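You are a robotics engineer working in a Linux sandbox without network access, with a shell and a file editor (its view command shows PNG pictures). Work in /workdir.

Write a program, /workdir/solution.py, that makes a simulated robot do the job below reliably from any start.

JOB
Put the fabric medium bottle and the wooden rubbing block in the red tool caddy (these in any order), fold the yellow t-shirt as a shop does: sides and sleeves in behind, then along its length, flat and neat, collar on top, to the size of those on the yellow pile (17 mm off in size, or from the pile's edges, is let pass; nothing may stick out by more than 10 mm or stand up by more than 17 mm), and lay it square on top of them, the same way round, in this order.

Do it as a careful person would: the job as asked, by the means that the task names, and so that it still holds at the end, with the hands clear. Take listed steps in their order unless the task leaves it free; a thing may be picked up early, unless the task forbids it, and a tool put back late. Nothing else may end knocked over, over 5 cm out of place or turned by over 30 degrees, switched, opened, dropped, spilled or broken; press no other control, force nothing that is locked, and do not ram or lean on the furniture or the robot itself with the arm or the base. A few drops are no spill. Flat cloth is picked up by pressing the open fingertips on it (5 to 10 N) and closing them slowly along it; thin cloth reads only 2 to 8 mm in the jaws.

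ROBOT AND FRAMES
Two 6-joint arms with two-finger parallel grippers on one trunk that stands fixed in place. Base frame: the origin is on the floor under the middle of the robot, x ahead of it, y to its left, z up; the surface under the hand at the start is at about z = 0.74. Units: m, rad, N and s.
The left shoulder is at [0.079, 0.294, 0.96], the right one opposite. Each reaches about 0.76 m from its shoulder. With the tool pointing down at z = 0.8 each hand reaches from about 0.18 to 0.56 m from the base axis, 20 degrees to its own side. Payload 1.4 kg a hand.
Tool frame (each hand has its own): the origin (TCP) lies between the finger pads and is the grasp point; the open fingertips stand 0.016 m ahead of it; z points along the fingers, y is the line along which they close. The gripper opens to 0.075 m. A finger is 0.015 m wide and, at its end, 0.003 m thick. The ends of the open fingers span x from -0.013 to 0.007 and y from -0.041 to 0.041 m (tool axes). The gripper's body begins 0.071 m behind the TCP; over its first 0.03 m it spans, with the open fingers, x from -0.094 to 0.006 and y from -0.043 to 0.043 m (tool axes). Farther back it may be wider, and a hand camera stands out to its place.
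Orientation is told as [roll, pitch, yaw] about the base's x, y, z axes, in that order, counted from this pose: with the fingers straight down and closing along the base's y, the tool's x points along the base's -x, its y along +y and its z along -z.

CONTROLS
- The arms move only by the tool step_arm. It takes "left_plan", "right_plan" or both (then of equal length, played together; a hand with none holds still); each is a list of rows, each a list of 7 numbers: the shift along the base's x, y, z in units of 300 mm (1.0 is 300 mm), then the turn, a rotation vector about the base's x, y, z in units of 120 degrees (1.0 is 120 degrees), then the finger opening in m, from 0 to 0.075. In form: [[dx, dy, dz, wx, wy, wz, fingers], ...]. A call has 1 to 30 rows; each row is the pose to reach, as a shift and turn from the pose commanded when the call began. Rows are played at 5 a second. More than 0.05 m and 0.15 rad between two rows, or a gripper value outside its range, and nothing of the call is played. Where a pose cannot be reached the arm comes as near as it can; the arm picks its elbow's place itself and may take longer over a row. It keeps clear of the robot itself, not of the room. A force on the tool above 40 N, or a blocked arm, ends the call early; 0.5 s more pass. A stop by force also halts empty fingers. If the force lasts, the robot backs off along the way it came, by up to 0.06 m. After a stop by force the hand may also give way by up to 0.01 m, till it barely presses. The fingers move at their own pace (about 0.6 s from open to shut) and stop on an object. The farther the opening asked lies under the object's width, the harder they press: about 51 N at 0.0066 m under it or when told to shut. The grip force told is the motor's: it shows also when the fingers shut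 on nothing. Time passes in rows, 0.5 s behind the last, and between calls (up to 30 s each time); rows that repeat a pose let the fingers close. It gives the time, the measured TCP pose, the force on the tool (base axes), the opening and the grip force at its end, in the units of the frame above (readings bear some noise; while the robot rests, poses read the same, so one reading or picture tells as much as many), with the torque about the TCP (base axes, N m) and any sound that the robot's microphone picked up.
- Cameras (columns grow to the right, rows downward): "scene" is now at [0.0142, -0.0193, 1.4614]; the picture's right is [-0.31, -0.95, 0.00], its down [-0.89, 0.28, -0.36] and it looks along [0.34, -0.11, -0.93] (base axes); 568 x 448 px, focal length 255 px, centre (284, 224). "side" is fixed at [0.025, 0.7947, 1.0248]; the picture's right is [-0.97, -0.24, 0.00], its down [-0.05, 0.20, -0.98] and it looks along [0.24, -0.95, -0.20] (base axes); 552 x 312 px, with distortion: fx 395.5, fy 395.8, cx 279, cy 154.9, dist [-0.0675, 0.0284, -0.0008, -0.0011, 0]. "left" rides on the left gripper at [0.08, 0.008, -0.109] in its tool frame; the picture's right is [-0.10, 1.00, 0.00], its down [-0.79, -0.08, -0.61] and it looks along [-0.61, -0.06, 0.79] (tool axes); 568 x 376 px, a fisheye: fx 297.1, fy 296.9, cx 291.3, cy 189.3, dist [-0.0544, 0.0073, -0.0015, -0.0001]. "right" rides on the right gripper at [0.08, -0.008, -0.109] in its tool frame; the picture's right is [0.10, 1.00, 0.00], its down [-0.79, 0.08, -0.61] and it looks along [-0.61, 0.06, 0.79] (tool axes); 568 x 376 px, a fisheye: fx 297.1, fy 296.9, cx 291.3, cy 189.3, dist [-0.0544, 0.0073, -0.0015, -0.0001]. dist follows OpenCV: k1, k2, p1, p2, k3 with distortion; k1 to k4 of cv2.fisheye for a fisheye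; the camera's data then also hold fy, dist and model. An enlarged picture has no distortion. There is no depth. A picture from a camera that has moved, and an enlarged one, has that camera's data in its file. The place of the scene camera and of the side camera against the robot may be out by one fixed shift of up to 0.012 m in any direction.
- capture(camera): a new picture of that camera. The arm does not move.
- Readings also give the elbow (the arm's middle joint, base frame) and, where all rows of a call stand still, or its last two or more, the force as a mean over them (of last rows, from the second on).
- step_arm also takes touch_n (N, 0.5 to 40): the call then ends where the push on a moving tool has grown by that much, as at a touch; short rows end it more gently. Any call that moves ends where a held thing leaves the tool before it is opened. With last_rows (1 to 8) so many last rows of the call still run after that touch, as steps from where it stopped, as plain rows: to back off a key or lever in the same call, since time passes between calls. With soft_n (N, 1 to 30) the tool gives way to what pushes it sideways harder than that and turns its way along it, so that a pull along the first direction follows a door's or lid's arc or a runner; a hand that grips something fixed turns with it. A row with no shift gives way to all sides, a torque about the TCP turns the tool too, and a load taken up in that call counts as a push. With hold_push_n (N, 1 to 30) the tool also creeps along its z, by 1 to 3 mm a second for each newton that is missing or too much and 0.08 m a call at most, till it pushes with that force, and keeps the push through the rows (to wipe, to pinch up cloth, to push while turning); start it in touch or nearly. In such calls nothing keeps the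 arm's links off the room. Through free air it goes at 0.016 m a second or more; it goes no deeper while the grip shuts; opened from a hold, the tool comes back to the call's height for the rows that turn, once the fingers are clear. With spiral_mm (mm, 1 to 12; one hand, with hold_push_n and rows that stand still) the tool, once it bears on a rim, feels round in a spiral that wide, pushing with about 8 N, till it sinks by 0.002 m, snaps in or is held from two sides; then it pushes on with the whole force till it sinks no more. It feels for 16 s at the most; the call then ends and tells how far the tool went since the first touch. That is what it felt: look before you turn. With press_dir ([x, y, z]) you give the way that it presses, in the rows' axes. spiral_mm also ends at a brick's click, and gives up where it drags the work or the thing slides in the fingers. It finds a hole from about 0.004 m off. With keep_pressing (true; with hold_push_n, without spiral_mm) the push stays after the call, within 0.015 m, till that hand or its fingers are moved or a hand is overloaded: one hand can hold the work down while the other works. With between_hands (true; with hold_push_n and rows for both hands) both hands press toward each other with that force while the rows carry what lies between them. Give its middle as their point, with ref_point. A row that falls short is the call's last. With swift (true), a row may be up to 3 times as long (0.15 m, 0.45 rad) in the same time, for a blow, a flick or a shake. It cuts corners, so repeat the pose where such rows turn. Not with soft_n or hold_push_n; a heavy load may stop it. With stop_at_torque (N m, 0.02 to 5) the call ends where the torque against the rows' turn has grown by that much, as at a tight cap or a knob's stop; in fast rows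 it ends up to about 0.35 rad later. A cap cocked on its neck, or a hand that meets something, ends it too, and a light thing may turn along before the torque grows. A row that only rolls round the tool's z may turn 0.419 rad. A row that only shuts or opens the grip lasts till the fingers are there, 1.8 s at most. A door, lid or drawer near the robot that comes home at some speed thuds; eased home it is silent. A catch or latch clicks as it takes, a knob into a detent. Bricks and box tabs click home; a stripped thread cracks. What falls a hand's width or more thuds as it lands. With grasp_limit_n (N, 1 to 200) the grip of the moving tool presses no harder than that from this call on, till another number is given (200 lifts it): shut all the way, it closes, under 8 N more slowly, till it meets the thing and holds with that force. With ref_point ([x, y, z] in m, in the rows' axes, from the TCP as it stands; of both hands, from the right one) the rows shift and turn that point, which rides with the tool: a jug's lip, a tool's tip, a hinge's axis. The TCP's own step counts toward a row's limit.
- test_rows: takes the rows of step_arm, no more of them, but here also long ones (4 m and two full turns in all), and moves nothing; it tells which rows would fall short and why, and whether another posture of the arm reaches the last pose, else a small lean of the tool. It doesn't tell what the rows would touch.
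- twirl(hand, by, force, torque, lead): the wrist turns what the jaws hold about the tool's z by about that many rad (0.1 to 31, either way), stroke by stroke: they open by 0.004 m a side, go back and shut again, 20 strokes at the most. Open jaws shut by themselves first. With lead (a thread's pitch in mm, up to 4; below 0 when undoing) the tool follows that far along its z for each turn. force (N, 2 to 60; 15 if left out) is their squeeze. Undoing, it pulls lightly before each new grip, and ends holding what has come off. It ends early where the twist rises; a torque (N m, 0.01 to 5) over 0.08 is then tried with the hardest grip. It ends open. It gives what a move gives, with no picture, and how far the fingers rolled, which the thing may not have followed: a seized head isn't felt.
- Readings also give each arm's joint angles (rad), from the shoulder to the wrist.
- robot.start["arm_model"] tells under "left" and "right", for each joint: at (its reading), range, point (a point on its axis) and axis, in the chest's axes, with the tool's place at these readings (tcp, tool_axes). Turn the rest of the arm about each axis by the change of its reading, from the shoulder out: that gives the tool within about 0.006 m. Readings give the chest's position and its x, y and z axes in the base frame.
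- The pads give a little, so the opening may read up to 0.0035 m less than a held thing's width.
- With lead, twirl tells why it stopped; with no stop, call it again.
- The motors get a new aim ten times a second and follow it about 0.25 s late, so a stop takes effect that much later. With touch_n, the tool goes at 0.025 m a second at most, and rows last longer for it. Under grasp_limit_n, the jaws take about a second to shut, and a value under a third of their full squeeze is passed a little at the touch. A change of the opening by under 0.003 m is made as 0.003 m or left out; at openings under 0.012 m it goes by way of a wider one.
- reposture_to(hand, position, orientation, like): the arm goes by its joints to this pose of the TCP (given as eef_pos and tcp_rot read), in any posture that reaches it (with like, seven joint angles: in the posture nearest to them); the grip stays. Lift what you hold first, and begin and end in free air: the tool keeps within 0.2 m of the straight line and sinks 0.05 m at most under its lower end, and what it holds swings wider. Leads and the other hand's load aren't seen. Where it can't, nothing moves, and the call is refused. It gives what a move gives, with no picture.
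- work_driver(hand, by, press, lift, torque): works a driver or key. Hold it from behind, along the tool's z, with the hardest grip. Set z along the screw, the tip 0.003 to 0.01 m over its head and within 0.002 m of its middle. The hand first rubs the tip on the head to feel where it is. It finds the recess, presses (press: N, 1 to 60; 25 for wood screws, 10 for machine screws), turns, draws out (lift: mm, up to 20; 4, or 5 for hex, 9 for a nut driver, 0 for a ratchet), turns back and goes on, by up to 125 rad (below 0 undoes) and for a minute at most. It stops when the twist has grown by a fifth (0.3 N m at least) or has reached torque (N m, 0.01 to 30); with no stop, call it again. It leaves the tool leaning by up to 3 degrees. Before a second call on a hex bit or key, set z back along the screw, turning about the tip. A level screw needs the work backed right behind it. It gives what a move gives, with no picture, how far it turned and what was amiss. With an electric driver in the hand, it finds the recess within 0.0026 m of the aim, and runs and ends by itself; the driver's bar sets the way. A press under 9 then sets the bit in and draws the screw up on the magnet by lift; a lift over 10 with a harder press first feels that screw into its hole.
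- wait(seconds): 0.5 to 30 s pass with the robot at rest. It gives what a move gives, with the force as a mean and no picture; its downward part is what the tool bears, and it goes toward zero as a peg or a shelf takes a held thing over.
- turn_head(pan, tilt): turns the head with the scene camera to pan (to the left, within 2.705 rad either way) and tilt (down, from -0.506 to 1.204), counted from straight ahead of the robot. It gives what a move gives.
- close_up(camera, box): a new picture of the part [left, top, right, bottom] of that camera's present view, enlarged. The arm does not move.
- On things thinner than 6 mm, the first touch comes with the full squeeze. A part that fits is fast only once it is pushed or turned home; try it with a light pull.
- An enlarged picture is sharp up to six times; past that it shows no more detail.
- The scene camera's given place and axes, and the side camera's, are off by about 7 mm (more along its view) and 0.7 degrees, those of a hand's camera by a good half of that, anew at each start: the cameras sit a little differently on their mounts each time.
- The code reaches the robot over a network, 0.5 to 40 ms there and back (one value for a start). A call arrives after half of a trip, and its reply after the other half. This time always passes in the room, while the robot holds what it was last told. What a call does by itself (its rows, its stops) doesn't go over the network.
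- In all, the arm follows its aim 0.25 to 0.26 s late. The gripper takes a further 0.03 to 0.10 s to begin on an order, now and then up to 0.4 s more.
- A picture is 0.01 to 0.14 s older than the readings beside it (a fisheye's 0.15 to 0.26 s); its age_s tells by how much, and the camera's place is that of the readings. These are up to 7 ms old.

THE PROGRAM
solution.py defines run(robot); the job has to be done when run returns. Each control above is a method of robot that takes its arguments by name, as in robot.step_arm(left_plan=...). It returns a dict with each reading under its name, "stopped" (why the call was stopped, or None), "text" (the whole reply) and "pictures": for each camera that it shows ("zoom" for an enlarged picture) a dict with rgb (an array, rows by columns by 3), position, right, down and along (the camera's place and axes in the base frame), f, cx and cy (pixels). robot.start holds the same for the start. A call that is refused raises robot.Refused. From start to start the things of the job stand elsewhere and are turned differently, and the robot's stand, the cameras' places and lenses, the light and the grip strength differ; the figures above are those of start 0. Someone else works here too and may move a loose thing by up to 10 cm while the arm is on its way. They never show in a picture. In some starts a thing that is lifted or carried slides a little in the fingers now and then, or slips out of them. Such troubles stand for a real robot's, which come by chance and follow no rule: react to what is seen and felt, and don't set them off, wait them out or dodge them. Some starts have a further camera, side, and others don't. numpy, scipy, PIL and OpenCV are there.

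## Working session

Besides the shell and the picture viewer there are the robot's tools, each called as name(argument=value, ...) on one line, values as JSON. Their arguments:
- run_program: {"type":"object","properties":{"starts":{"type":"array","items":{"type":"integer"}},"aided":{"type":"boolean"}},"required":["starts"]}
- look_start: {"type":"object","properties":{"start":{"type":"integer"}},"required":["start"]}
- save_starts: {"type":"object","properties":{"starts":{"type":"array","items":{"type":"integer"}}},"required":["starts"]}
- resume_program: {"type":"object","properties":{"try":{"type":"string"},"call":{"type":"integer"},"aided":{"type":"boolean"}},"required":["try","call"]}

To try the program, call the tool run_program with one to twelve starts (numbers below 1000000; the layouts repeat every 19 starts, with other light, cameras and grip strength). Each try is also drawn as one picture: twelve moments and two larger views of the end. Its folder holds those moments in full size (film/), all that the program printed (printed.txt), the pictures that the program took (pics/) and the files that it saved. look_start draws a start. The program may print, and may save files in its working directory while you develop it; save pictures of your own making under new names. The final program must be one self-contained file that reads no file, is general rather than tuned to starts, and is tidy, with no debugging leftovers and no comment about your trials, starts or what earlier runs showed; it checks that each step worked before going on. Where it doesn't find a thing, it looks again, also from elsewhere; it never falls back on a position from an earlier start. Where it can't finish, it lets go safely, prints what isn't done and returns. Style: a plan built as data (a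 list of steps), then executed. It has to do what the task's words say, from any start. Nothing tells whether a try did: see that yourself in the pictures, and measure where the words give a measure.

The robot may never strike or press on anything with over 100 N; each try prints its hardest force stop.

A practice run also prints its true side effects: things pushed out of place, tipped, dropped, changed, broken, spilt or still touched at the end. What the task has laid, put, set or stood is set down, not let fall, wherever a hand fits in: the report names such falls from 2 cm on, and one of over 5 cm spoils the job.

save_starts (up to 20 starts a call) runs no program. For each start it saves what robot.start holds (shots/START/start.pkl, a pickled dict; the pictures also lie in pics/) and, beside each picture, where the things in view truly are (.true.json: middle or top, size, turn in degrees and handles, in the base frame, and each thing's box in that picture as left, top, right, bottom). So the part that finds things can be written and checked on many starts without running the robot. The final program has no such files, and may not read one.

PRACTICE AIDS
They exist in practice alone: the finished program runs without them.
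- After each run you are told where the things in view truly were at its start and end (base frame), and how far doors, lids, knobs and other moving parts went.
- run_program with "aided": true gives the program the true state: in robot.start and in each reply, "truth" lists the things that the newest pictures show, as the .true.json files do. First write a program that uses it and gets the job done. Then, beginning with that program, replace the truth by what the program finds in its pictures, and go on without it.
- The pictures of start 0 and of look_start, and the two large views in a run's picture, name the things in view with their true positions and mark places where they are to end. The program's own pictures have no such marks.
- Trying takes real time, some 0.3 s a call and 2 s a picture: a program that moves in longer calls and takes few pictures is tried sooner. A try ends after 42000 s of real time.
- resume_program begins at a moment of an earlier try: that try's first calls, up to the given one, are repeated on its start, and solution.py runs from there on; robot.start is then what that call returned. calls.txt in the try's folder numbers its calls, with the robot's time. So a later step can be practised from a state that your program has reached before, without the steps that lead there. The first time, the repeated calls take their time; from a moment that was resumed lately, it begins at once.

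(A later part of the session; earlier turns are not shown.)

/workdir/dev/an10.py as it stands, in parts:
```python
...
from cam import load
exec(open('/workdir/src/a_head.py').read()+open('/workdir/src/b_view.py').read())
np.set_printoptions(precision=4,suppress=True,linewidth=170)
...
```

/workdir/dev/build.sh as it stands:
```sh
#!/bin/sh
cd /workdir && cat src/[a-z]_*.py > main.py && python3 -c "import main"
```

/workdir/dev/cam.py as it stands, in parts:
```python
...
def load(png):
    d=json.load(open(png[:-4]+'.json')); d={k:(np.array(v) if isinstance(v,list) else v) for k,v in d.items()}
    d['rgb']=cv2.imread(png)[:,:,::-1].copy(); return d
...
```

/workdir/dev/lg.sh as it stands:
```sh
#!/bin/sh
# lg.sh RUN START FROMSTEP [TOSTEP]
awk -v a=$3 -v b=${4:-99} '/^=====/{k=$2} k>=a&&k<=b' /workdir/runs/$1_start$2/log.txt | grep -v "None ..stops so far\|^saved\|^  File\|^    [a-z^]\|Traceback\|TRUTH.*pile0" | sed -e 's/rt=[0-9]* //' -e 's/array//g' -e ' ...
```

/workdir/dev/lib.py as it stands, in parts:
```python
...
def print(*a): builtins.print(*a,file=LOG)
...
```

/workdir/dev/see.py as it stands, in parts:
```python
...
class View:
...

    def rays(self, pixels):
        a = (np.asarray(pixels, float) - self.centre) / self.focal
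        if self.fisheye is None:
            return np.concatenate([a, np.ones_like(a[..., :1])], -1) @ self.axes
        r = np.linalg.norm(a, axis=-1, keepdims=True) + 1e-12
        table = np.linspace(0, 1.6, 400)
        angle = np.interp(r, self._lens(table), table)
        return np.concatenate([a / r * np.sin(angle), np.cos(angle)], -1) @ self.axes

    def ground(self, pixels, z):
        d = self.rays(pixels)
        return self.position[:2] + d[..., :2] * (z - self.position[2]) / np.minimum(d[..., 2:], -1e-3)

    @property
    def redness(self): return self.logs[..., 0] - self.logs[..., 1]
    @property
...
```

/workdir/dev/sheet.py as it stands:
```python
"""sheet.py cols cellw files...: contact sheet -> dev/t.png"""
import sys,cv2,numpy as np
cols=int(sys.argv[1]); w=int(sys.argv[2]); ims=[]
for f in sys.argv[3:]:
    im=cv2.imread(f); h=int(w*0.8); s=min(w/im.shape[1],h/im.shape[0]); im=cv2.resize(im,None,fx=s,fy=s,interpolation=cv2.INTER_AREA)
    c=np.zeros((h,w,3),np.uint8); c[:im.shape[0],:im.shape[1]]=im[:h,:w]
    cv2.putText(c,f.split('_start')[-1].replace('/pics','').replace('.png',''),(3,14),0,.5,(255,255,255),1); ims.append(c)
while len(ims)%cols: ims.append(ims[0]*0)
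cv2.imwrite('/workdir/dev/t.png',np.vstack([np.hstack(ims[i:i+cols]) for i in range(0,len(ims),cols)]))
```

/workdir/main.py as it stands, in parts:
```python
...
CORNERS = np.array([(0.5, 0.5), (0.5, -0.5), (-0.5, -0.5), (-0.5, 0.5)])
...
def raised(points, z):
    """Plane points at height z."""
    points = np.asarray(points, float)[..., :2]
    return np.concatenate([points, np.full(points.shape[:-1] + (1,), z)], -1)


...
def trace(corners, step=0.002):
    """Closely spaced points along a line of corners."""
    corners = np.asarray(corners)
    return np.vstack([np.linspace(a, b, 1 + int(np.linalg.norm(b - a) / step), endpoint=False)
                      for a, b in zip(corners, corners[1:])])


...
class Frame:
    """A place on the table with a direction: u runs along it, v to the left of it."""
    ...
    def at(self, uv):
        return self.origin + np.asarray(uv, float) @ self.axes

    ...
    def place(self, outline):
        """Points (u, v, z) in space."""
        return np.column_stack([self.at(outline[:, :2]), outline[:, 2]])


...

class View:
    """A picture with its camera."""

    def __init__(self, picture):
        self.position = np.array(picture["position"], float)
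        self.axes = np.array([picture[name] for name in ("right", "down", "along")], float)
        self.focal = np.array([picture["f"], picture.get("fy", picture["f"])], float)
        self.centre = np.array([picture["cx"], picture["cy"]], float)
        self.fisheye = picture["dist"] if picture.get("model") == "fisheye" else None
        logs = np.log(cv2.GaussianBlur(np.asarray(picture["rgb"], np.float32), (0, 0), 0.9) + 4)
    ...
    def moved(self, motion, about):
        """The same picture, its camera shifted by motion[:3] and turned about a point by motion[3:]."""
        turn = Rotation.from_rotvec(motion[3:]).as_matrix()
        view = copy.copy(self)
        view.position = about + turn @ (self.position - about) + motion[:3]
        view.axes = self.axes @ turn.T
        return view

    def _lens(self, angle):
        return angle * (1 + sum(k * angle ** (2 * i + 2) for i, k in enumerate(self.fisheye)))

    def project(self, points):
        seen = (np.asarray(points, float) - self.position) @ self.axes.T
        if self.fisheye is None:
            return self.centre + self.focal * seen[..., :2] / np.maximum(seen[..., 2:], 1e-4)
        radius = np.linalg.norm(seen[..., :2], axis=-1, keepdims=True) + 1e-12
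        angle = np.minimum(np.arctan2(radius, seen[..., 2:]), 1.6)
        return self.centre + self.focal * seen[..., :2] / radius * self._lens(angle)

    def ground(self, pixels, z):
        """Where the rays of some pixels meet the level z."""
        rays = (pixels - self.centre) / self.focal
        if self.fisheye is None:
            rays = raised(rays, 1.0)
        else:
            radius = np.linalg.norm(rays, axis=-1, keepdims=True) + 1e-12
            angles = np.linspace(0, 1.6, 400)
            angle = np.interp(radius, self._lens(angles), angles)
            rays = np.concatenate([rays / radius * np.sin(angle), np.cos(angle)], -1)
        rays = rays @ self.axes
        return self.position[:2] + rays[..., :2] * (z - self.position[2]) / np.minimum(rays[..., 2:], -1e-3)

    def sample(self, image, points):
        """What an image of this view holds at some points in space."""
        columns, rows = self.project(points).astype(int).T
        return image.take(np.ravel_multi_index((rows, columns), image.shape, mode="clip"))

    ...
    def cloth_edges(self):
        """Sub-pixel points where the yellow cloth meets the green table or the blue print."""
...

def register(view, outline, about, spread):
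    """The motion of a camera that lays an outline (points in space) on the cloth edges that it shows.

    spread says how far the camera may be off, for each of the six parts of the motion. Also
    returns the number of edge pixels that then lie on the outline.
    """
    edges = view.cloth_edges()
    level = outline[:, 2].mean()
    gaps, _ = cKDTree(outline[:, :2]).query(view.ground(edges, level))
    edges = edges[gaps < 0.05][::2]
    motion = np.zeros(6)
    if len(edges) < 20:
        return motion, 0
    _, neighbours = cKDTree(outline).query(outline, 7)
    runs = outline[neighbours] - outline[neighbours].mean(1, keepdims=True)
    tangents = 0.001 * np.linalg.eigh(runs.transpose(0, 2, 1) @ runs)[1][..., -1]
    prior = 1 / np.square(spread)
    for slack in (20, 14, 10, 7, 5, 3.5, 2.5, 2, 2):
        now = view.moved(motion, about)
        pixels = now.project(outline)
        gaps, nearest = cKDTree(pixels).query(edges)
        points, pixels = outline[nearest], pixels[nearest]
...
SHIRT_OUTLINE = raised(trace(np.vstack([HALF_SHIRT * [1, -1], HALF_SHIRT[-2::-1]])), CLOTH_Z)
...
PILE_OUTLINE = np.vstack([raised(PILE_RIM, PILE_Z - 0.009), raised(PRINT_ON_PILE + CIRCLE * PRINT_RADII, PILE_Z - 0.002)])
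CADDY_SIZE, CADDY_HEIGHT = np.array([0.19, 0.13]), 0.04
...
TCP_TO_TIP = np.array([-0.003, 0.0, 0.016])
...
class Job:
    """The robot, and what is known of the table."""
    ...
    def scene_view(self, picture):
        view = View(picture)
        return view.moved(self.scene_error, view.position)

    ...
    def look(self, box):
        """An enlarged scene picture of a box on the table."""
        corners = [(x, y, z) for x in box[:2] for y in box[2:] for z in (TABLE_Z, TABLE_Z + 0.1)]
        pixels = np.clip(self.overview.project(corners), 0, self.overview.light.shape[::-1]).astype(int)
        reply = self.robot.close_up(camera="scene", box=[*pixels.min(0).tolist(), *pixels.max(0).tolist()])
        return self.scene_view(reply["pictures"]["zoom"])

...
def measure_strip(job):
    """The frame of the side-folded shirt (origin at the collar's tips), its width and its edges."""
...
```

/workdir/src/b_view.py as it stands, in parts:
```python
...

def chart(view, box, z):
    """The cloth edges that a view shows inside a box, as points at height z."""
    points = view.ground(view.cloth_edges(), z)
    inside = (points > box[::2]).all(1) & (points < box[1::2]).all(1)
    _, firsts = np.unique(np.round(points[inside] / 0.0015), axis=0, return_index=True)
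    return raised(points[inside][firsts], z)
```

View /workdir/dev/t.png

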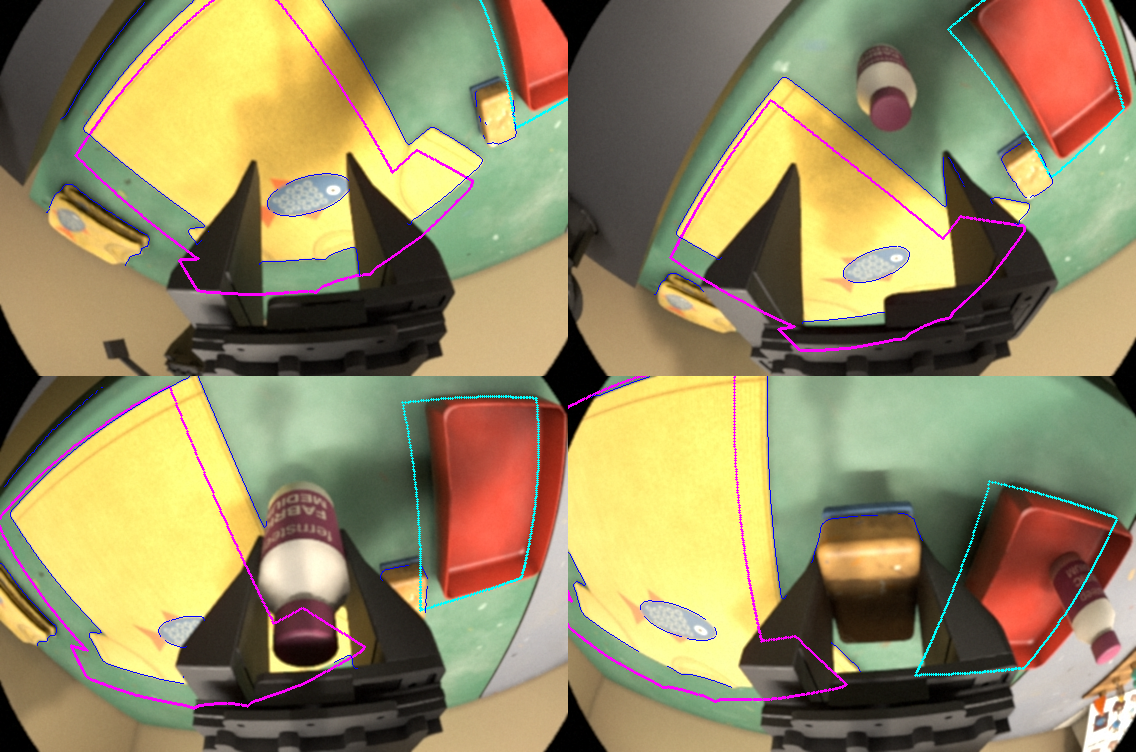

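```bash
cd /workdir; cat > dev/an21.py <<'E'
import sys,pickle; sys.path[:0]=['/workdir/dev','/workdir']
from cam import load
from main import *
np.set_printoptions(precision=4,suppress=True)
ims=[]
sh=Frame(np.array([.193,-.24]),0.)
for n,tip in (('011',[ 0.2998,-0.1004,0.8849]),('023',[ 0.2522,-0.0141,0.8712]),('035',[ 0.3022,-0.0087,0.8383]),('066',[0.2994,-0.0012,0.8111])):
    p=load(f'/workdir/runs/018_start17/pics/{n}_left.png'); v=View(p); im=np.ascontiguousarray(p['rgb']).copy()
    tip=np.array(tip)
    tot=np.zeros(6)
    for it in range(3):
        m,k=register(v,sh.place(SHIRT_OUTLINE),tip,[0.008, 0.008, 0.006, 0.04, 0.04, 0.04]); v=v.moved(m,tip); tip=tip+m[:3]; tot+=m; print(n,m,k,tot)
    for q in v.project(sh.place(SHIRT_OUTLINE)).astype(int): cv2.circle(im,tuple(q.tolist()),1,(255,0,255),-1)
    c=Frame(np.array([.348,.145]),0.)
    for q in v.project(raised(trace(c.at(np.vstack([CORNERS,CORNERS[:1]])*CADDY_SIZE)),.78)).astype(int): cv2.circle(im,tuple(q.tolist()),1,(0,255,255),-1)
    ims.append(im)
cv2.imwrite('dev/t.png',np.vstack([np.hstack(ims[:2]),np.hstack(ims[2:])])[...,::-1])
E
python3 dev/an21.py
```

```text
011 [-0.0055 -0.046  -0.0162  0.1174 -0.1028 -0.0038] 666 [-0.0055 -0.046  -0.0162  0.1174 -0.1028 -0.0038]
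011 [-0.0029  0.0002 -0.0041  0.001  -0.0203  0.0008] 788 [-0.0084 -0.0458 -0.0203  0.1184 -0.1231 -0.003 ]
011 [-0.0014  0.0007 -0.0011 -0.0046 -0.0115 -0.0006] 762 [-0.0098 -0.0451 -0.0214  0.1137 -0.1346 -0.0036]
023 [-0.0061 -0.0399 -0.0061  0.0666 -0.0898  0.016 ] 684 [-0.0061 -0.0399 -0.0061  0.0666 -0.0898  0.016 ]
023 [-0.0026 -0.0015 -0.0041  0.0039 -0.0229  0.0016] 670 [-0.0087 -0.0414 -0.0101  0.0705 -0.1127  0.0176]
023 [-0.0007  0.     -0.0038 -0.0082 -0.0085  0.0003] 688 [-0.0094 -0.0414 -0.014   0.0623 -0.1213  0.0179]
035 [-0.0028 -0.0378 -0.0022  0.0883 -0.0286 -0.0333] 618 [-0.0028 -0.0378 -0.0022  0.0883 -0.0286 -0.0333]
035 [-0.0033 -0.0014  0.0028  0.0168 -0.0326 -0.0001] 682 [-0.0061 -0.0392  0.0006  0.1051 -0.0611 -0.0335]
035 [-0.0006 -0.0002  0.0013  0.0035 -0.0067  0.    ] 690 [-0.0067 -0.0394  0.0019  0.1086 -0.0679 -0.0335]
066 [-0.0047 -0.0192  0.0041 -0.0458 -0.0519 -0.0092] 452 [-0.0047 -0.0192  0.0041 -0.0458 -0.0519 -0.0092]
066 [-0.0021 -0.      0.0002  0.0022 -0.0104  0.0076] 628 [-0.0068 -0.0192  0.0043 -0.0436 -0.0622 -0.0016]
066 [-0.0001 -0.0001 -0.0001  0.0002 -0.0008  0.0004] 628 [-0.007  -0.0193  0.0042 -0.0434 -0.063  -0.0012]
```

View /workdir/dev/t.png

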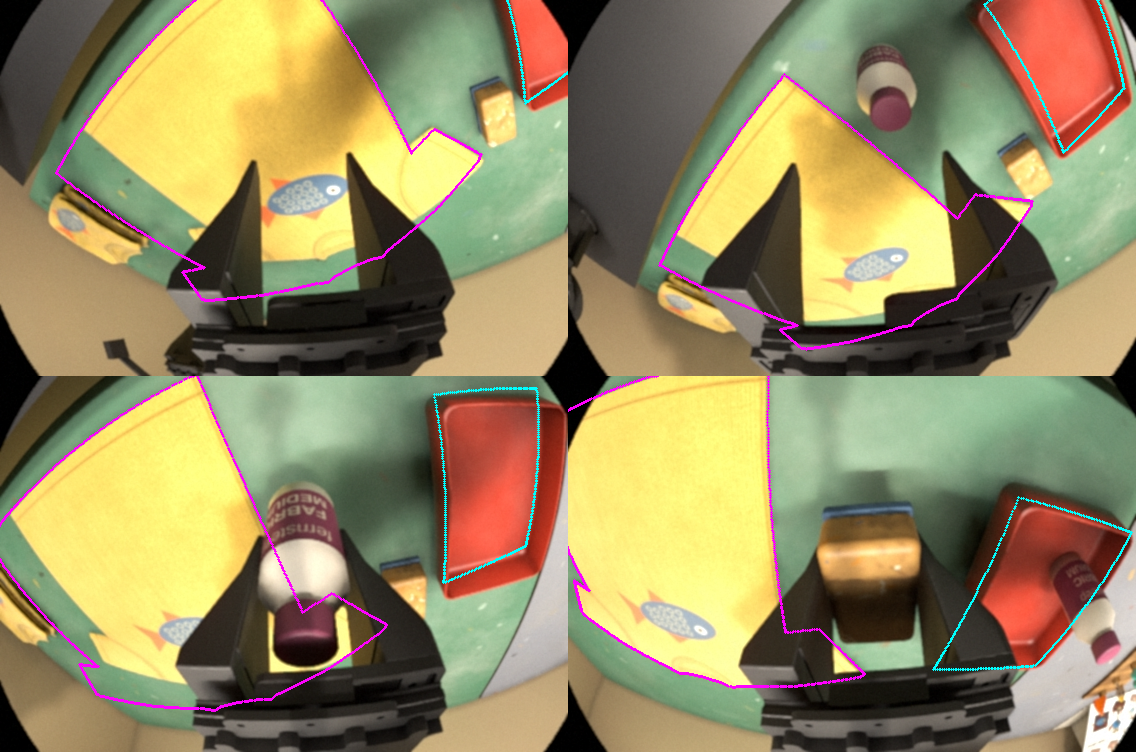

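```bash
cd /workdir; cp main.py dev/main_018.py; python3 - <<'E'
import re
s=open('src/b_view.py').read()
old=s[s.index("    def ground(self, pixels, z):"):s.index("    def sample(self, image, points):")]
new='''    def rays(self, pixels):
        """The directions in which some pixels look."""
        rays = (pixels - self.centre) / self.focal
        if self.fisheye is None:
            return raised(rays, 1.0) @ self.axes
        radius = np.linalg.norm(rays, axis=-1, keepdims=True) + 1e-12
        angles = np.linspace(0, 1.6, 400)
        angle = np.interp(radius, self._lens(angles), angles)
        return np.concatenate([rays / radius * np.sin(angle), np.cos(angle)], -1) @ self.axes

    def ground(self, pixels, z):
        """Where the rays of some pixels meet the level z."""
        return self.position[:2] + down_to(z - self.position[2], self.rays(pixels))

'''
s=s.replace(old,new)
s=s.replace('''class View:
''','''def down_to(rise, rays):
    """How far some rays have gone in the plane when they have risen by so much."""
    return rays[..., :2] * rise / np.minimum(rays[..., 2:], -1e-3)


class View:
''')
old=s[s.index("def register("):s.index("    _, neighbours = cKDTree(outline)")]
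new='''def rough_motion(view, edges, outline, about, spread):
    """Of many likely motions of a camera, the one that brings most edge pixels near an outline."""
    draws = np.random.default_rng(0).uniform(-3, 3, (1500, 6)) * (np.array(spread) > 0.019)
    motions = np.vstack([np.zeros(6), draws * spread])
    turns = Rotation.from_rotvec(motions[:, 3:]).as_matrix()
    places = (about + turns @ (view.position - about) + motions[:, :3])[:, None]
    rises = outline[:, 2].mean() - places[..., 2:]
    runs = down_to(rises, view.rays(edges[::1 + len(edges) // 150]) @ turns.transpose(0, 2, 1))
    gaps, _ = cKDTree(outline[:, :2]).query(places[..., :2] + runs, distance_upper_bound=0.06)
    angles = gaps / np.hypot(np.linalg.norm(runs, axis=2), rises[..., 0])
    costs = np.minimum(angles / 0.04, 1).mean(1) + 0.004 * np.square(motions / spread).sum(1)
    return motions[costs.argmin()]


def register(view, outline, about, spread):
    """The motion of a camera that lays an outline (points in space) on the cloth edges that it shows.

    spread says how far the camera may be off, for each of the six parts of the motion. Also
    returns the number of edge pixels that then lie on the outline.
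    """
    edges = view.cloth_edges()[::2]
    if len(edges) < 20:
        return np.zeros(6), 0
    motion = rough_motion(view, edges, outline, about, spread)
    edges = edges[cKDTree(view.moved(motion, about).project(outline)).query(edges)[0] < 40]
    if len(edges) < 20:
        return motion, 0
'''
s=s.replace(old,new)
open('src/b_view.py','w').write(s)
E
sh dev/build.sh
cat > dev/an22.py <<'E'
"""evaluate hand registration on flat-shirt pictures"""
import sys,pickle,glob,time; sys.path[:0]=['/workdir/dev','/workdir']
from cam import load
import main as M, main_018 as O
from main import *
np.set_printoptions(precision=3,suppress=True,linewidth=200)
LAY=[(.193,-.14),(.243,-.19),(.293,-.29),(.193,-.19),(.343,-.14),(.193,-.19),(.243,-.14),(.293,-.19),(.293,-.24),(.343,-.19),(.243,-.19),(.243,-.24),(.193,-.24),(.343,-.14),(.293,-.29),(.243,-.24),(.293,-.14),(.193,-.24),(.193,-.09)]
def tip_of(p,hand):
    s=1 if hand=='left' else -1
    A=np.array([[-.10*s,1,0],[-.79,-.08*s,-.61],[-.61,-.06*s,.79]]); W=np.array([p['right'],p['down'],p['along']])
    u,_,vt=np.linalg.svd(W.T@A); R=u@vt
    return p['position']+R@(TCP_TO_TIP-np.array([.08,.008*s,-.109]))
res=[]
for d in sorted(glob.glob('/workdir/runs/01[78]_start*')):
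    st=int(d.split('start')[1]); sh=Frame(np.array(LAY[st%19]),0.)
    for f in sorted(glob.glob(d+'/pics/*_left.png')+glob.glob(d+'/pics/*_right.png')):
        n=int(f.split('/')[-1][:3])
        if n==0 or n>(66 if '018' in d else 60): continue
        hand=f.split('_')[-1][:-4]; p=load(f); tip=tip_of(p,hand); out=sh.place(SHIRT_OUTLINE); S=[0.008,0.008,0.006,0.04,0.04,0.04]
        t=time.time(); m,k=M.register(M.View(p),out,tip,S); t=time.time()-t
        m0,k0=O.register(O.View(p),out,tip,S); tot=len(M.View(p).cloth_edges())
        res.append((m,k,m0,k0))
        if np.abs(m-m0)[:3].max()>.003 or k<.5*tot or np.abs(m[:3]).max()>.02: print(f[14:],m,k,'|',m0,k0,tot,round(t,2))
m=np.array([r[0] for r in res]); print(len(m),m.mean(0),m.std(0),np.abs(m).max(0))
E
python3 dev/an22.py
```

```text
017_start17/pics/018_left.png [-0.009 -0.024 -0.    -0.079 -0.072  0.003] 784 | [-0.007 -0.029  0.002 -0.038 -0.055  0.001] 640 1299 0.21
017_start17/pics/030_left.png [-0.009 -0.019  0.005 -0.044 -0.068 -0.054] 896 | [-0.007 -0.037  0.001  0.08  -0.039 -0.071] 630 1372 0.28
017_start4/pics/008_left.png [ 0.004  0.002 -0.009  0.092 -0.043  0.061] 772 | [0.015 0.013 0.003 0.026 0.022 0.059] 958 1558 0.27
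017_start4/pics/018_left.png [ 0.007  0.005  0.003  0.06  -0.076  0.061] 862 | [ 0.011  0.016  0.007 -0.003 -0.051  0.063] 854 1276 0.33
017_start9/pics/030_left.png [ 0.012 -0.001 -0.016  0.015  0.029 -0.132] 832 | [ 0.012  0.001 -0.004  0.04   0.017 -0.133] 736 1112 0.21
017_start9/pics/054_left.png [ 0.022  0.005 -0.013  0.017  0.032 -0.118] 536 | [ 0.022  0.005 -0.013  0.018  0.029 -0.117] 492 988 0.19
018_start12/pics/049_left.png [ 0.009  0.019  0.004  0.033 -0.026 -0.011] 530 | [ 0.008  0.019  0.004  0.034 -0.027 -0.011] 604 1082 0.23
018_start12/pics/062_left.png [ 0.005  0.004 -0.002  0.04   0.048 -0.013] 612 | [ 0.     0.008 -0.003 -0.009  0.01  -0.002] 416 1062 0.23
018_start13/pics/023_left.png [ 0.01   0.004  0.012 -0.049 -0.094  0.021] 974 | [ 0.012 -0.022 -0.002  0.062 -0.106  0.034] 616 1455 0.25
018_start14/pics/034_left.png [-0.003 -0.011 -0.    -0.046 -0.023 -0.055] 916 | [ 0.001 -0.012  0.    -0.038  0.011 -0.055] 652 1196 0.27
018_start16/pics/060_left.png [ 0.009  0.011 -0.006  0.012  0.043 -0.063] 818 | [ 0.006  0.01  -0.008  0.016  0.018 -0.056] 490 1259 0.23
018_start17/pics/011_left.png [-0.003 -0.02   0.007 -0.078 -0.098  0.015] 1100 | [-0.006 -0.046 -0.016  0.117 -0.102 -0.004] 668 1922 0.23
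018_start17/pics/023_left.png [-0.007 -0.016  0.003 -0.085 -0.089  0.016] 818 | [-0.006 -0.04  -0.006  0.066 -0.09   0.016] 684 1374 0.22
018_start17/pics/035_left.png [-0.007 -0.022  0.002 -0.055 -0.069 -0.015] 922 | [-0.003 -0.038 -0.002  0.088 -0.028 -0.033] 618 1498 0.26
018_start36/pics/011_left.png [-0.    -0.007  0.004 -0.093 -0.09   0.011] 1110 | [ 0.005 -0.023  0.     0.016 -0.052  0.004] 730 1823 0.22
018_start36/pics/023_left.png [ 0.001 -0.008  0.003 -0.089 -0.093  0.011] 664 | [ 0.001 -0.017  0.003 -0.035 -0.094  0.009] 578 1240 0.23
018_start8/pics/023_left.png [ 0.006 -0.014  0.001 -0.079 -0.046 -0.002] 518 | [ 0.006 -0.027  0.009  0.019 -0.038 -0.007] 468 718 0.3
106 [ 0.003 -0.002  0.001 -0.009 -0.03  -0.013] [0.007 0.009 0.005 0.036 0.042 0.039] [0.022 0.024 0.016 0.093 0.139 0.132]
```

```bash
cd /workdir; python3 - <<'E'
s=open('src/b_view.py').read()
old=s[s.index("def rough_motion("):s.index("def chart(")]
new='''def rough_motions(view, edges, outline, about, spread):
    """Of many likely motions of a camera, the few that bring most edge pixels near an outline."""
    motions = np.random.default_rng(0).uniform(-3, 3, (1500, 6)) * np.where(np.array(spread) > 0.019, spread, 0)
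    turns = Rotation.from_rotvec(motions[:, 3:]).as_matrix()
    places = (about + turns @ (view.position - about) + motions[:, :3])[:, None]
    rises = outline[:, 2].mean() - places[..., 2:]
    runs = down_to(rises, view.rays(edges[::1 + len(edges) // 150]) @ turns.transpose(0, 2, 1))
    gaps, _ = cKDTree(outline[:, :2]).query(places[..., :2] + runs, distance_upper_bound=0.06)
    angles = gaps / np.hypot(np.linalg.norm(runs, axis=2), rises[..., 0])
    costs = np.minimum(angles / 0.05, 1).mean(1) + 0.004 * np.square(motions / spread).sum(1)
    return motions[costs.argsort()[:4]]


def refined(motion, view, edges, outline, tangents, about, spread):
    """The best motion near a given one, what it costs, and how many edge pixels it lays on the outline."""
    prior = 1 / np.square(spread)
    for slack in (14, 10, 7, 7, 5, 5, 3.5, 3.5, 2.5, 2.5):
        now = view.moved(motion, about)
        pixels = now.project(outline)
        gaps, nearest = cKDTree(pixels).query(edges)
        points, pixels = outline[nearest], pixels[nearest]
        along = now.project(points + tangents[nearest]) - pixels
        normals = along[:, ::-1] * [1, -1] / (np.linalg.norm(along, axis=1, keepdims=True) + 1e-9)
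        misses = ((edges - pixels) * normals).sum(1)
        gaps = np.maximum(abs(misses), gaps - 4)
        slopes = np.stack([((view.moved(motion + nudge, about).project(points) - pixels) * normals).sum(1) / 1e-4
                           for nudge in np.eye(6) * 1e-4], 1)
        weights = (np.hypot(3.0, 0.008 * slopes[:, 2]) * (1 + (gaps / slack) ** 2)) ** -2
        motion = motion + np.linalg.solve(slopes.T @ (slopes * weights[:, None]) + np.diag(prior),
                                          slopes.T @ (weights * misses) - prior * motion)
    return motion, np.minimum(gaps / 5, 1).sum() + 2 * prior @ motion ** 2, 2 * int((gaps < 2.5).sum())


def register(view, outline, about, spread):
    """The motion of a camera that lays an outline (points in space) on the cloth edges that it shows.

    spread says how far the camera may be off, for each of the six parts of the motion. Also
    returns the number of edge pixels that then lie on the outline.
    """
    edges = view.cloth_edges()[::2]
    if len(edges) < 20:
        return np.zeros(6), 0
    _, neighbours = cKDTree(outline).query(outline, 7)
    runs = outline[neighbours] - outline[neighbours].mean(1, keepdims=True)
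    tangents = 0.001 * np.linalg.eigh(runs.transpose(0, 2, 1) @ runs)[1][..., -1]
    motion, _, matched = min((refined(start, view, edges, outline, tangents, about, spread)
                              for start in (np.zeros(6), *rough_motions(view, edges, outline, about, spread))),
                             key=lambda result: result[1])
    return motion, matched


'''
s=s.replace(old,new)
open('src/b_view.py','w').write(s)
E
sh dev/build.sh; python3 dev/an22.py
```

```text
017_start17/pics/018_left.png [-0.009 -0.024 -0.    -0.079 -0.073  0.003] 784 | [-0.007 -0.029  0.002 -0.038 -0.055  0.001] 640 1299 0.32
017_start17/pics/030_left.png [-0.009 -0.019  0.005 -0.045 -0.068 -0.054] 898 | [-0.007 -0.037  0.001  0.08  -0.039 -0.071] 630 1372 0.36
017_start9/pics/030_left.png [ 0.012 -0.001 -0.016  0.014  0.029 -0.132] 832 | [ 0.012  0.001 -0.004  0.04   0.017 -0.133] 736 1112 0.3
017_start9/pics/054_left.png [ 0.022  0.005 -0.013  0.016  0.033 -0.119] 534 | [ 0.022  0.005 -0.013  0.018  0.029 -0.117] 492 988 0.3
018_start12/pics/049_left.png [ 0.009  0.02   0.004  0.033 -0.023 -0.011] 530 | [ 0.008  0.019  0.004  0.034 -0.027 -0.011] 604 1082 0.37
018_start12/pics/062_left.png [ 0.005  0.004 -0.002  0.039  0.048 -0.014] 612 | [ 0.     0.008 -0.003 -0.009  0.01  -0.002] 416 1062 0.42
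018_start13/pics/023_left.png [ 0.01   0.004  0.013 -0.049 -0.094  0.021] 974 | [ 0.012 -0.022 -0.002  0.062 -0.106  0.034] 616 1455 0.38
018_start14/pics/034_left.png [-0.003 -0.012 -0.002 -0.049 -0.022 -0.055] 918 | [ 0.001 -0.012  0.    -0.038  0.011 -0.055] 652 1196 0.37
018_start16/pics/060_left.png [ 0.009  0.011 -0.006  0.012  0.043 -0.063] 818 | [ 0.006  0.01  -0.008  0.016  0.018 -0.056] 490 1259 0.34
018_start17/pics/011_left.png [-0.003 -0.02   0.007 -0.078 -0.098  0.015] 1100 | [-0.006 -0.046 -0.016  0.117 -0.102 -0.004] 668 1922 0.44
018_start17/pics/023_left.png [-0.007 -0.016  0.003 -0.085 -0.089  0.016] 818 | [-0.006 -0.04  -0.006  0.066 -0.09   0.016] 684 1374 0.39
018_start17/pics/035_left.png [-0.007 -0.022  0.002 -0.055 -0.069 -0.015] 922 | [-0.003 -0.038 -0.002  0.088 -0.028 -0.033] 618 1498 0.41
018_start36/pics/011_left.png [-0.    -0.007  0.004 -0.093 -0.09   0.011] 1110 | [ 0.005 -0.023  0.     0.016 -0.052  0.004] 730 1823 0.4
018_start36/pics/023_left.png [ 0.001 -0.008  0.003 -0.088 -0.093  0.011] 664 | [ 0.001 -0.017  0.003 -0.035 -0.094  0.009] 578 1240 0.37
018_start8/pics/023_left.png [ 0.006 -0.014  0.001 -0.08  -0.046 -0.002] 518 | [ 0.006 -0.027  0.009  0.019 -0.038 -0.007] 468 718 0.4
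106 [ 0.003 -0.001  0.002 -0.01  -0.029 -0.013] [0.007 0.009 0.006 0.034 0.042 0.039] [0.022 0.024 0.016 0.093 0.14  0.132]
```

```bash
cd /workdir; sed -i 's/for it in range(3)/for it in range(1)/' dev/an21.py; python3 dev/an21.py
```

```text
011 [-0.0028 -0.0197  0.0071 -0.0778 -0.0978  0.0146] 1100 [-0.0028 -0.0197  0.0071 -0.0778 -0.0978  0.0146]
023 [-0.0069 -0.0159  0.0026 -0.0846 -0.0892  0.0158] 818 [-0.0069 -0.0159  0.0026 -0.0846 -0.0892  0.0158]
035 [-0.0065 -0.0217  0.0017 -0.0551 -0.0693 -0.0153] 922 [-0.0065 -0.0217  0.0017 -0.0551 -0.0693 -0.0153]
066 [-0.0065 -0.0189  0.0053 -0.0432 -0.059  -0.0023] 652 [-0.0065 -0.0189  0.0053 -0.0432 -0.059  -0.0023]
```

View /workdir/dev/t.png

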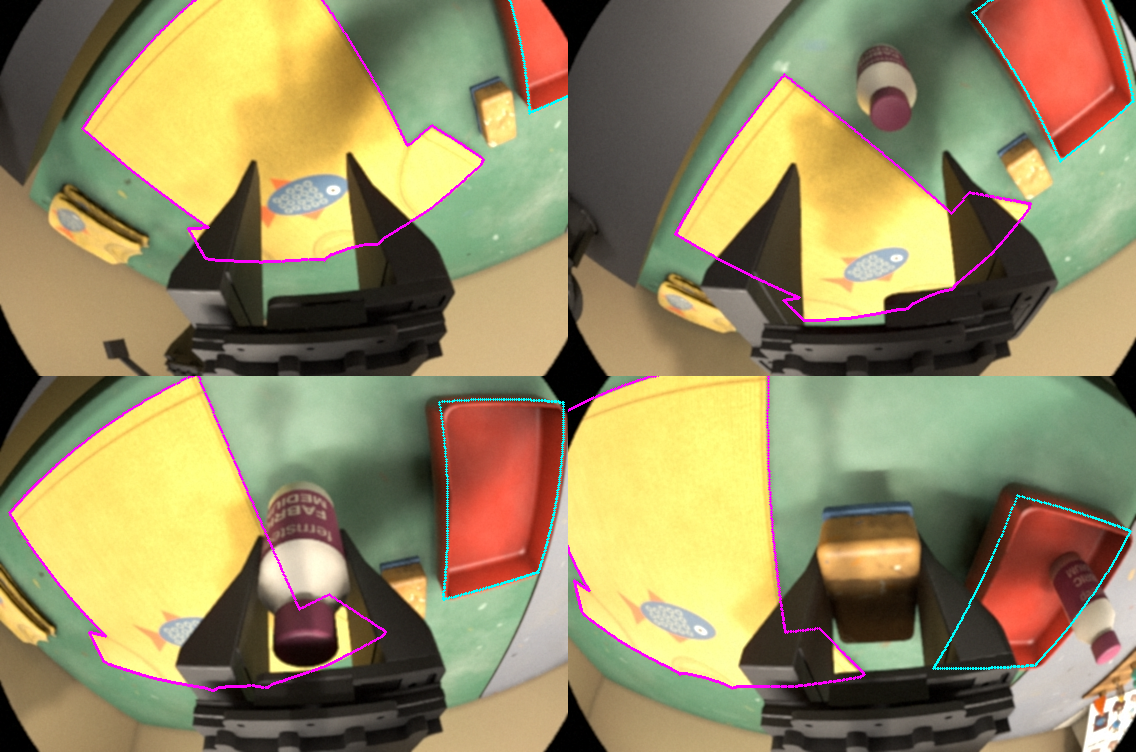

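```bash
cd /workdir; ls runs/017_start18/pics | grep -v json | tail -22; python3 dev/sheet.py 3 520 runs/017_start4/pics/{115_left,116_right,119_left,120_right,099_right,080_right}.png
```

```text
071_zoom.png
072_zoom.png
076_left.png
084_zoom.png
090_right.png
101_right.png
112_right.png
126_zoom.png
127_zoom.png
131_right.png
141_zoom.png
142_zoom.png
146_left.png
147_right.png
150_left.png
151_right.png
160_right.png
168_right.png
176_right.png
190_zoom.png
203_zoom.png
204_zoom.png
```

View /workdir/dev/t.png

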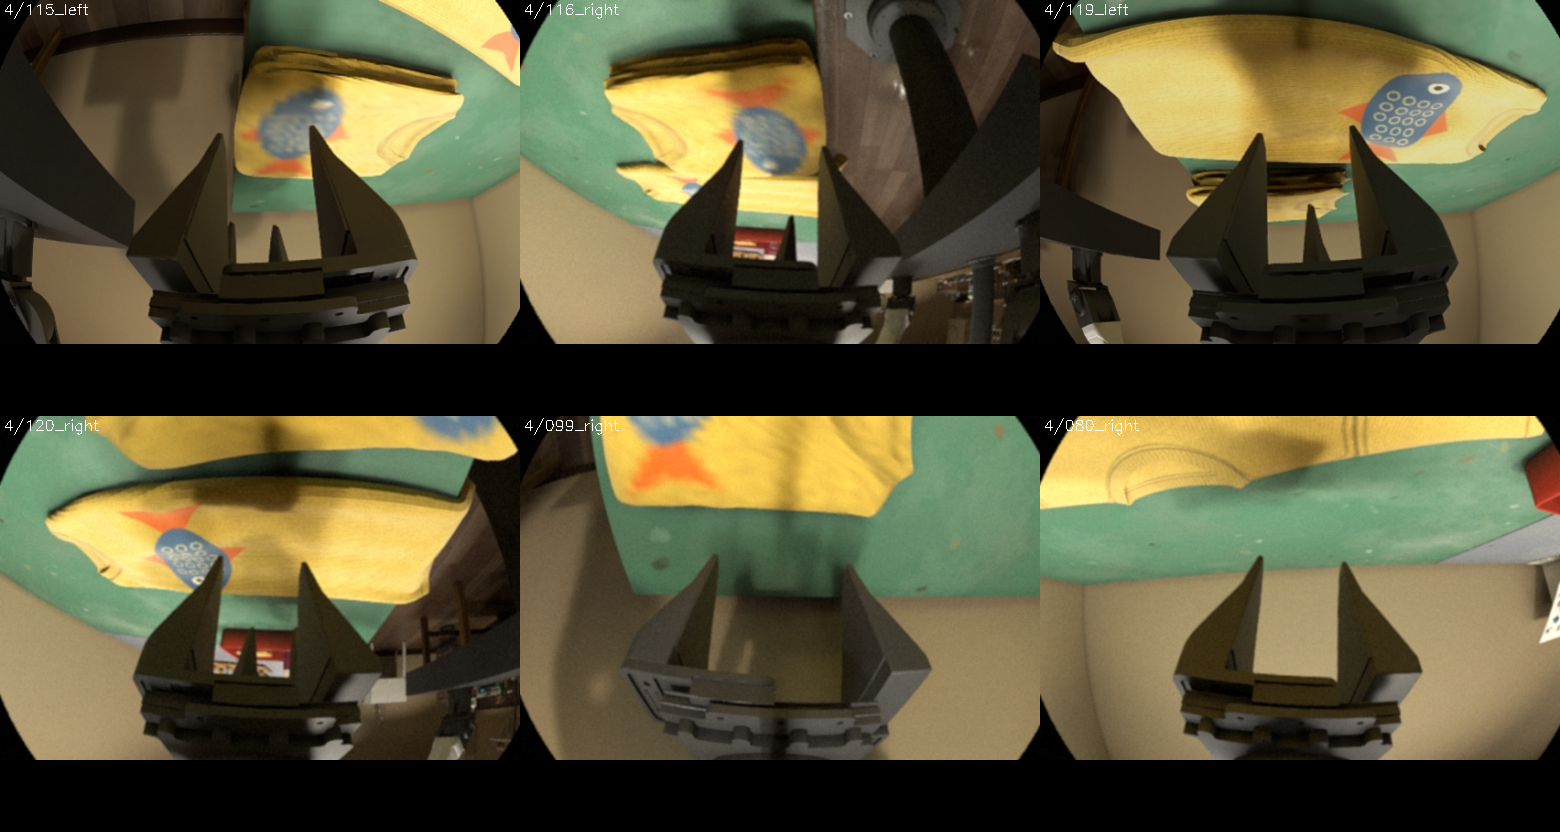

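```bash
cd /workdir; W=200 dev/lg.sh 017 18 7 | head -24; cat > dev/an23.py <<'E'
import sys,pickle; sys.path[:0]=['/workdir/dev','/workdir']
from cam import load
from main import *
import main as M
np.set_printoptions(precision=4,suppress=True)
def tip_of(p,hand):
    s=1 if hand=='left' else -1
    A=np.array([[-.10*s,1,0],[-.79,-.08*s,-.61],[-.61,-.06*s,.79]]); W=np.array([p['right'],p['down'],p['along']])
    u,_,vt=np.linalg.svd(W.T@A); R=u@vt
    return p['position']+R@(TCP_TO_TIP-np.array([.08,.008*s,-.109]))
ims=[]
for st,ns,z in ((4,('115_left','116_right','119_left','120_right'),'111'),(18,('146_left','147_right','150_left','151_right'),'142')):
    d=pickle.load(open(f'/workdir/runs/017_start{st}/state6.pkl','rb'))
    job=Job.__new__(Job); job.__dict__.update(d); job.look=lambda box: job.scene_view(load(f'/workdir/runs/017_start{st}/pics/{z}_zoom.png'))
    strip,w,outline=measure_strip(job)
    for k,n in enumerate(ns):
        p=load(f'/workdir/runs/017_start{st}/pics/{n}.png'); v=View(p); im=np.ascontiguousarray(p['rgb']).copy(); tip=tip_of(p,n[4:])
        out=job.pile.place(PILE_OUTLINE) if k<2 else outline
        m,c=register(v,out,tip,[0.008, 0.008, 0.006, 0.04, 0.04, 0.04]); print(st,n,m,c)
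        for q in v.moved(m,tip).project(out).astype(int): cv2.circle(im,tuple(q.tolist()),1,(255,0,255),-1)
        for q in v.cloth_edges().astype(int): im[q[1],q[0]]=(0,0,255)
        ims.append(im[:260])
cv2.imwrite('dev/t.png',np.vstack([np.hstack(ims[i:i+2]) for i in range(0,8,2)])[...,::-1])
E
python3 dev/an23.py
```

```text
===== 7 fold the shirt along its length and lay it on the pile
#123 look<shirt_points close_up
 > side_line (Frame(origin=([0.2383, 0.0124]), angle=np.float64(-2.531417803190651)), np.float64(0.002439155373756146))
 > side_line (Frame(origin=([ 0.2262, -0.1497]), angle=np.float64(-5.9522947855651385)), np.float64(0.006116726081382341))
 > measure_strip (Frame(origin=([ 0.6757, -0.1015]), angle=np.float64(-4.241856294377895)), np.float64(0.1761347812544688))
#125 t=142.3 move<fold_onto_pile n=17 L p=[ 0.3043 -0.218 0.8374] e=[-1 2 -3] lean=[-83 32 -5] F=[-6.0, 9.6, -0.8] w=0.0449 g=0.2
#125 t=142.3 move<fold_onto_pile n=17 R p=[ 0.2935 -0.3553 0.8489] e=[1 4 9] lean=[73 27 1] F=[0.0, -0.4, 1.7] w=0.0451 g=0.0
#126 sight<fold_onto_pile capture
 > register (([ 0.0127, -0.0074, -0.004 , 0.0103, 0.0117, 0.0008]), 50)
#127 sight<fold_onto_pile capture
 > register (([ 0. , 0.0062, -0.0029, 0.0187, 0.0337, -0.0148]), 266)
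#129 t=144.3 move<pinch n=6 L p=[ 0.4521 -0.0168 0.8014] e=[ 3 -2 -2] lean=[-82 32 -4] F=[-6.3, 3.1, 1.2] w=0.0449 g=0.0
#129 t=144.3 move<pinch n=6 R p=[ 0.4427 -0.1514 0.8108] e=[4 3 8] lean=[76 27 -1] F=[-3.9, -1.0, 0.3] w=0.0451 g=0.1
#130 sight<pinch capture
 > register (([-0.0132, -0.0118, -0.0055, 0.0258, 0.0222, 0.0408]), 856)
#131 sight<pinch capture
 > register (([-0.0067, 0.0052, -0.0041, -0.0301, 0.041 , -0.0838]), 960)
#132 t=145.4 pinch<fold_onto_pile n=2 L p=[ 0.4434 -0.0179 0.7657] e=[-6 -3 -2] lean=[-84 25 -1] F=[-6.8, 5.7, -0.1] w=0.0449 g=0.0
#132 t=145.4 pinch<fold_onto_pile n=2 R p=[ 0.4394 -0.154 0.7749] e=[0 0 7] lean=[74 26 0] F=[0.3, 0.9, 2.5] w=0.0451 g=0.1
#133 t=146.2 settle<pinch n=1 L p=[ 0.4509 -0.015 0.7664] e=[-3 -3 -2] lean=[-84 25 0] F=[-7.5, 3.8, 1.6] w=0.0449 g=0.1
#134 t=148.9 touch_down<pinch n=11 L p=[ 0.4485 -0.014 0.7472] e=[-5 -2 6] lean=[-84 24 0] F=[1.6, -0.7, 10.8] w=0.0449 g=0.2
#134 t=148.9 touch_down<pinch n=11 R p=[ 0.4412 -0.1539 0.7472] e=[2 0 6] lean=[74 26 0] F=[0.0, -0.3, 2.1] w=0.0451 g=0.0
#135 t=154.4 grip<pinch n=1 L p=[ 0.4471 -0.0171 0.748 ] e=[-7 -5 6] lean=[-84 25 -1] F=[-4.2, 2.6, 7.6] w=0.0055 g=12.2
#135 t=154.4 grip<pinch n=1 R p=[ 0.4412 -0.154 0.7368] e=[2 0 6] lean=[74 26 0] F=[-0.2, -0.4, 8.5] w=0.0 g=44.5
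4 115_left [-0.0032 -0.0105 -0.0029  0.0371  0.0476 -0.0138] 76
4 116_right [-0.0009 -0.0158  0.0048 -0.0055 -0.0657 -0.0207] 296
4 119_left [-0.0108 -0.0241 -0.0081  0.0786  0.0228  0.0603] 744
4 120_right [-0.008  -0.0058  0.0035  0.0062 -0.0744 -0.0175] 840
18 146_left [ 0.0209 -0.0064 -0.0082  0.0617  0.0439  0.0173] 112
18 147_right [ 0.0017  0.0036 -0.0035  0.0158  0.0308 -0.0326] 264
18 150_left [-0.0076 -0.0073 -0.0039  0.0237  0.0214  0.0446] 878
18 151_right [ 0.0029 -0.0017 -0.     -0.047   0.056  -0.0698] 984
```

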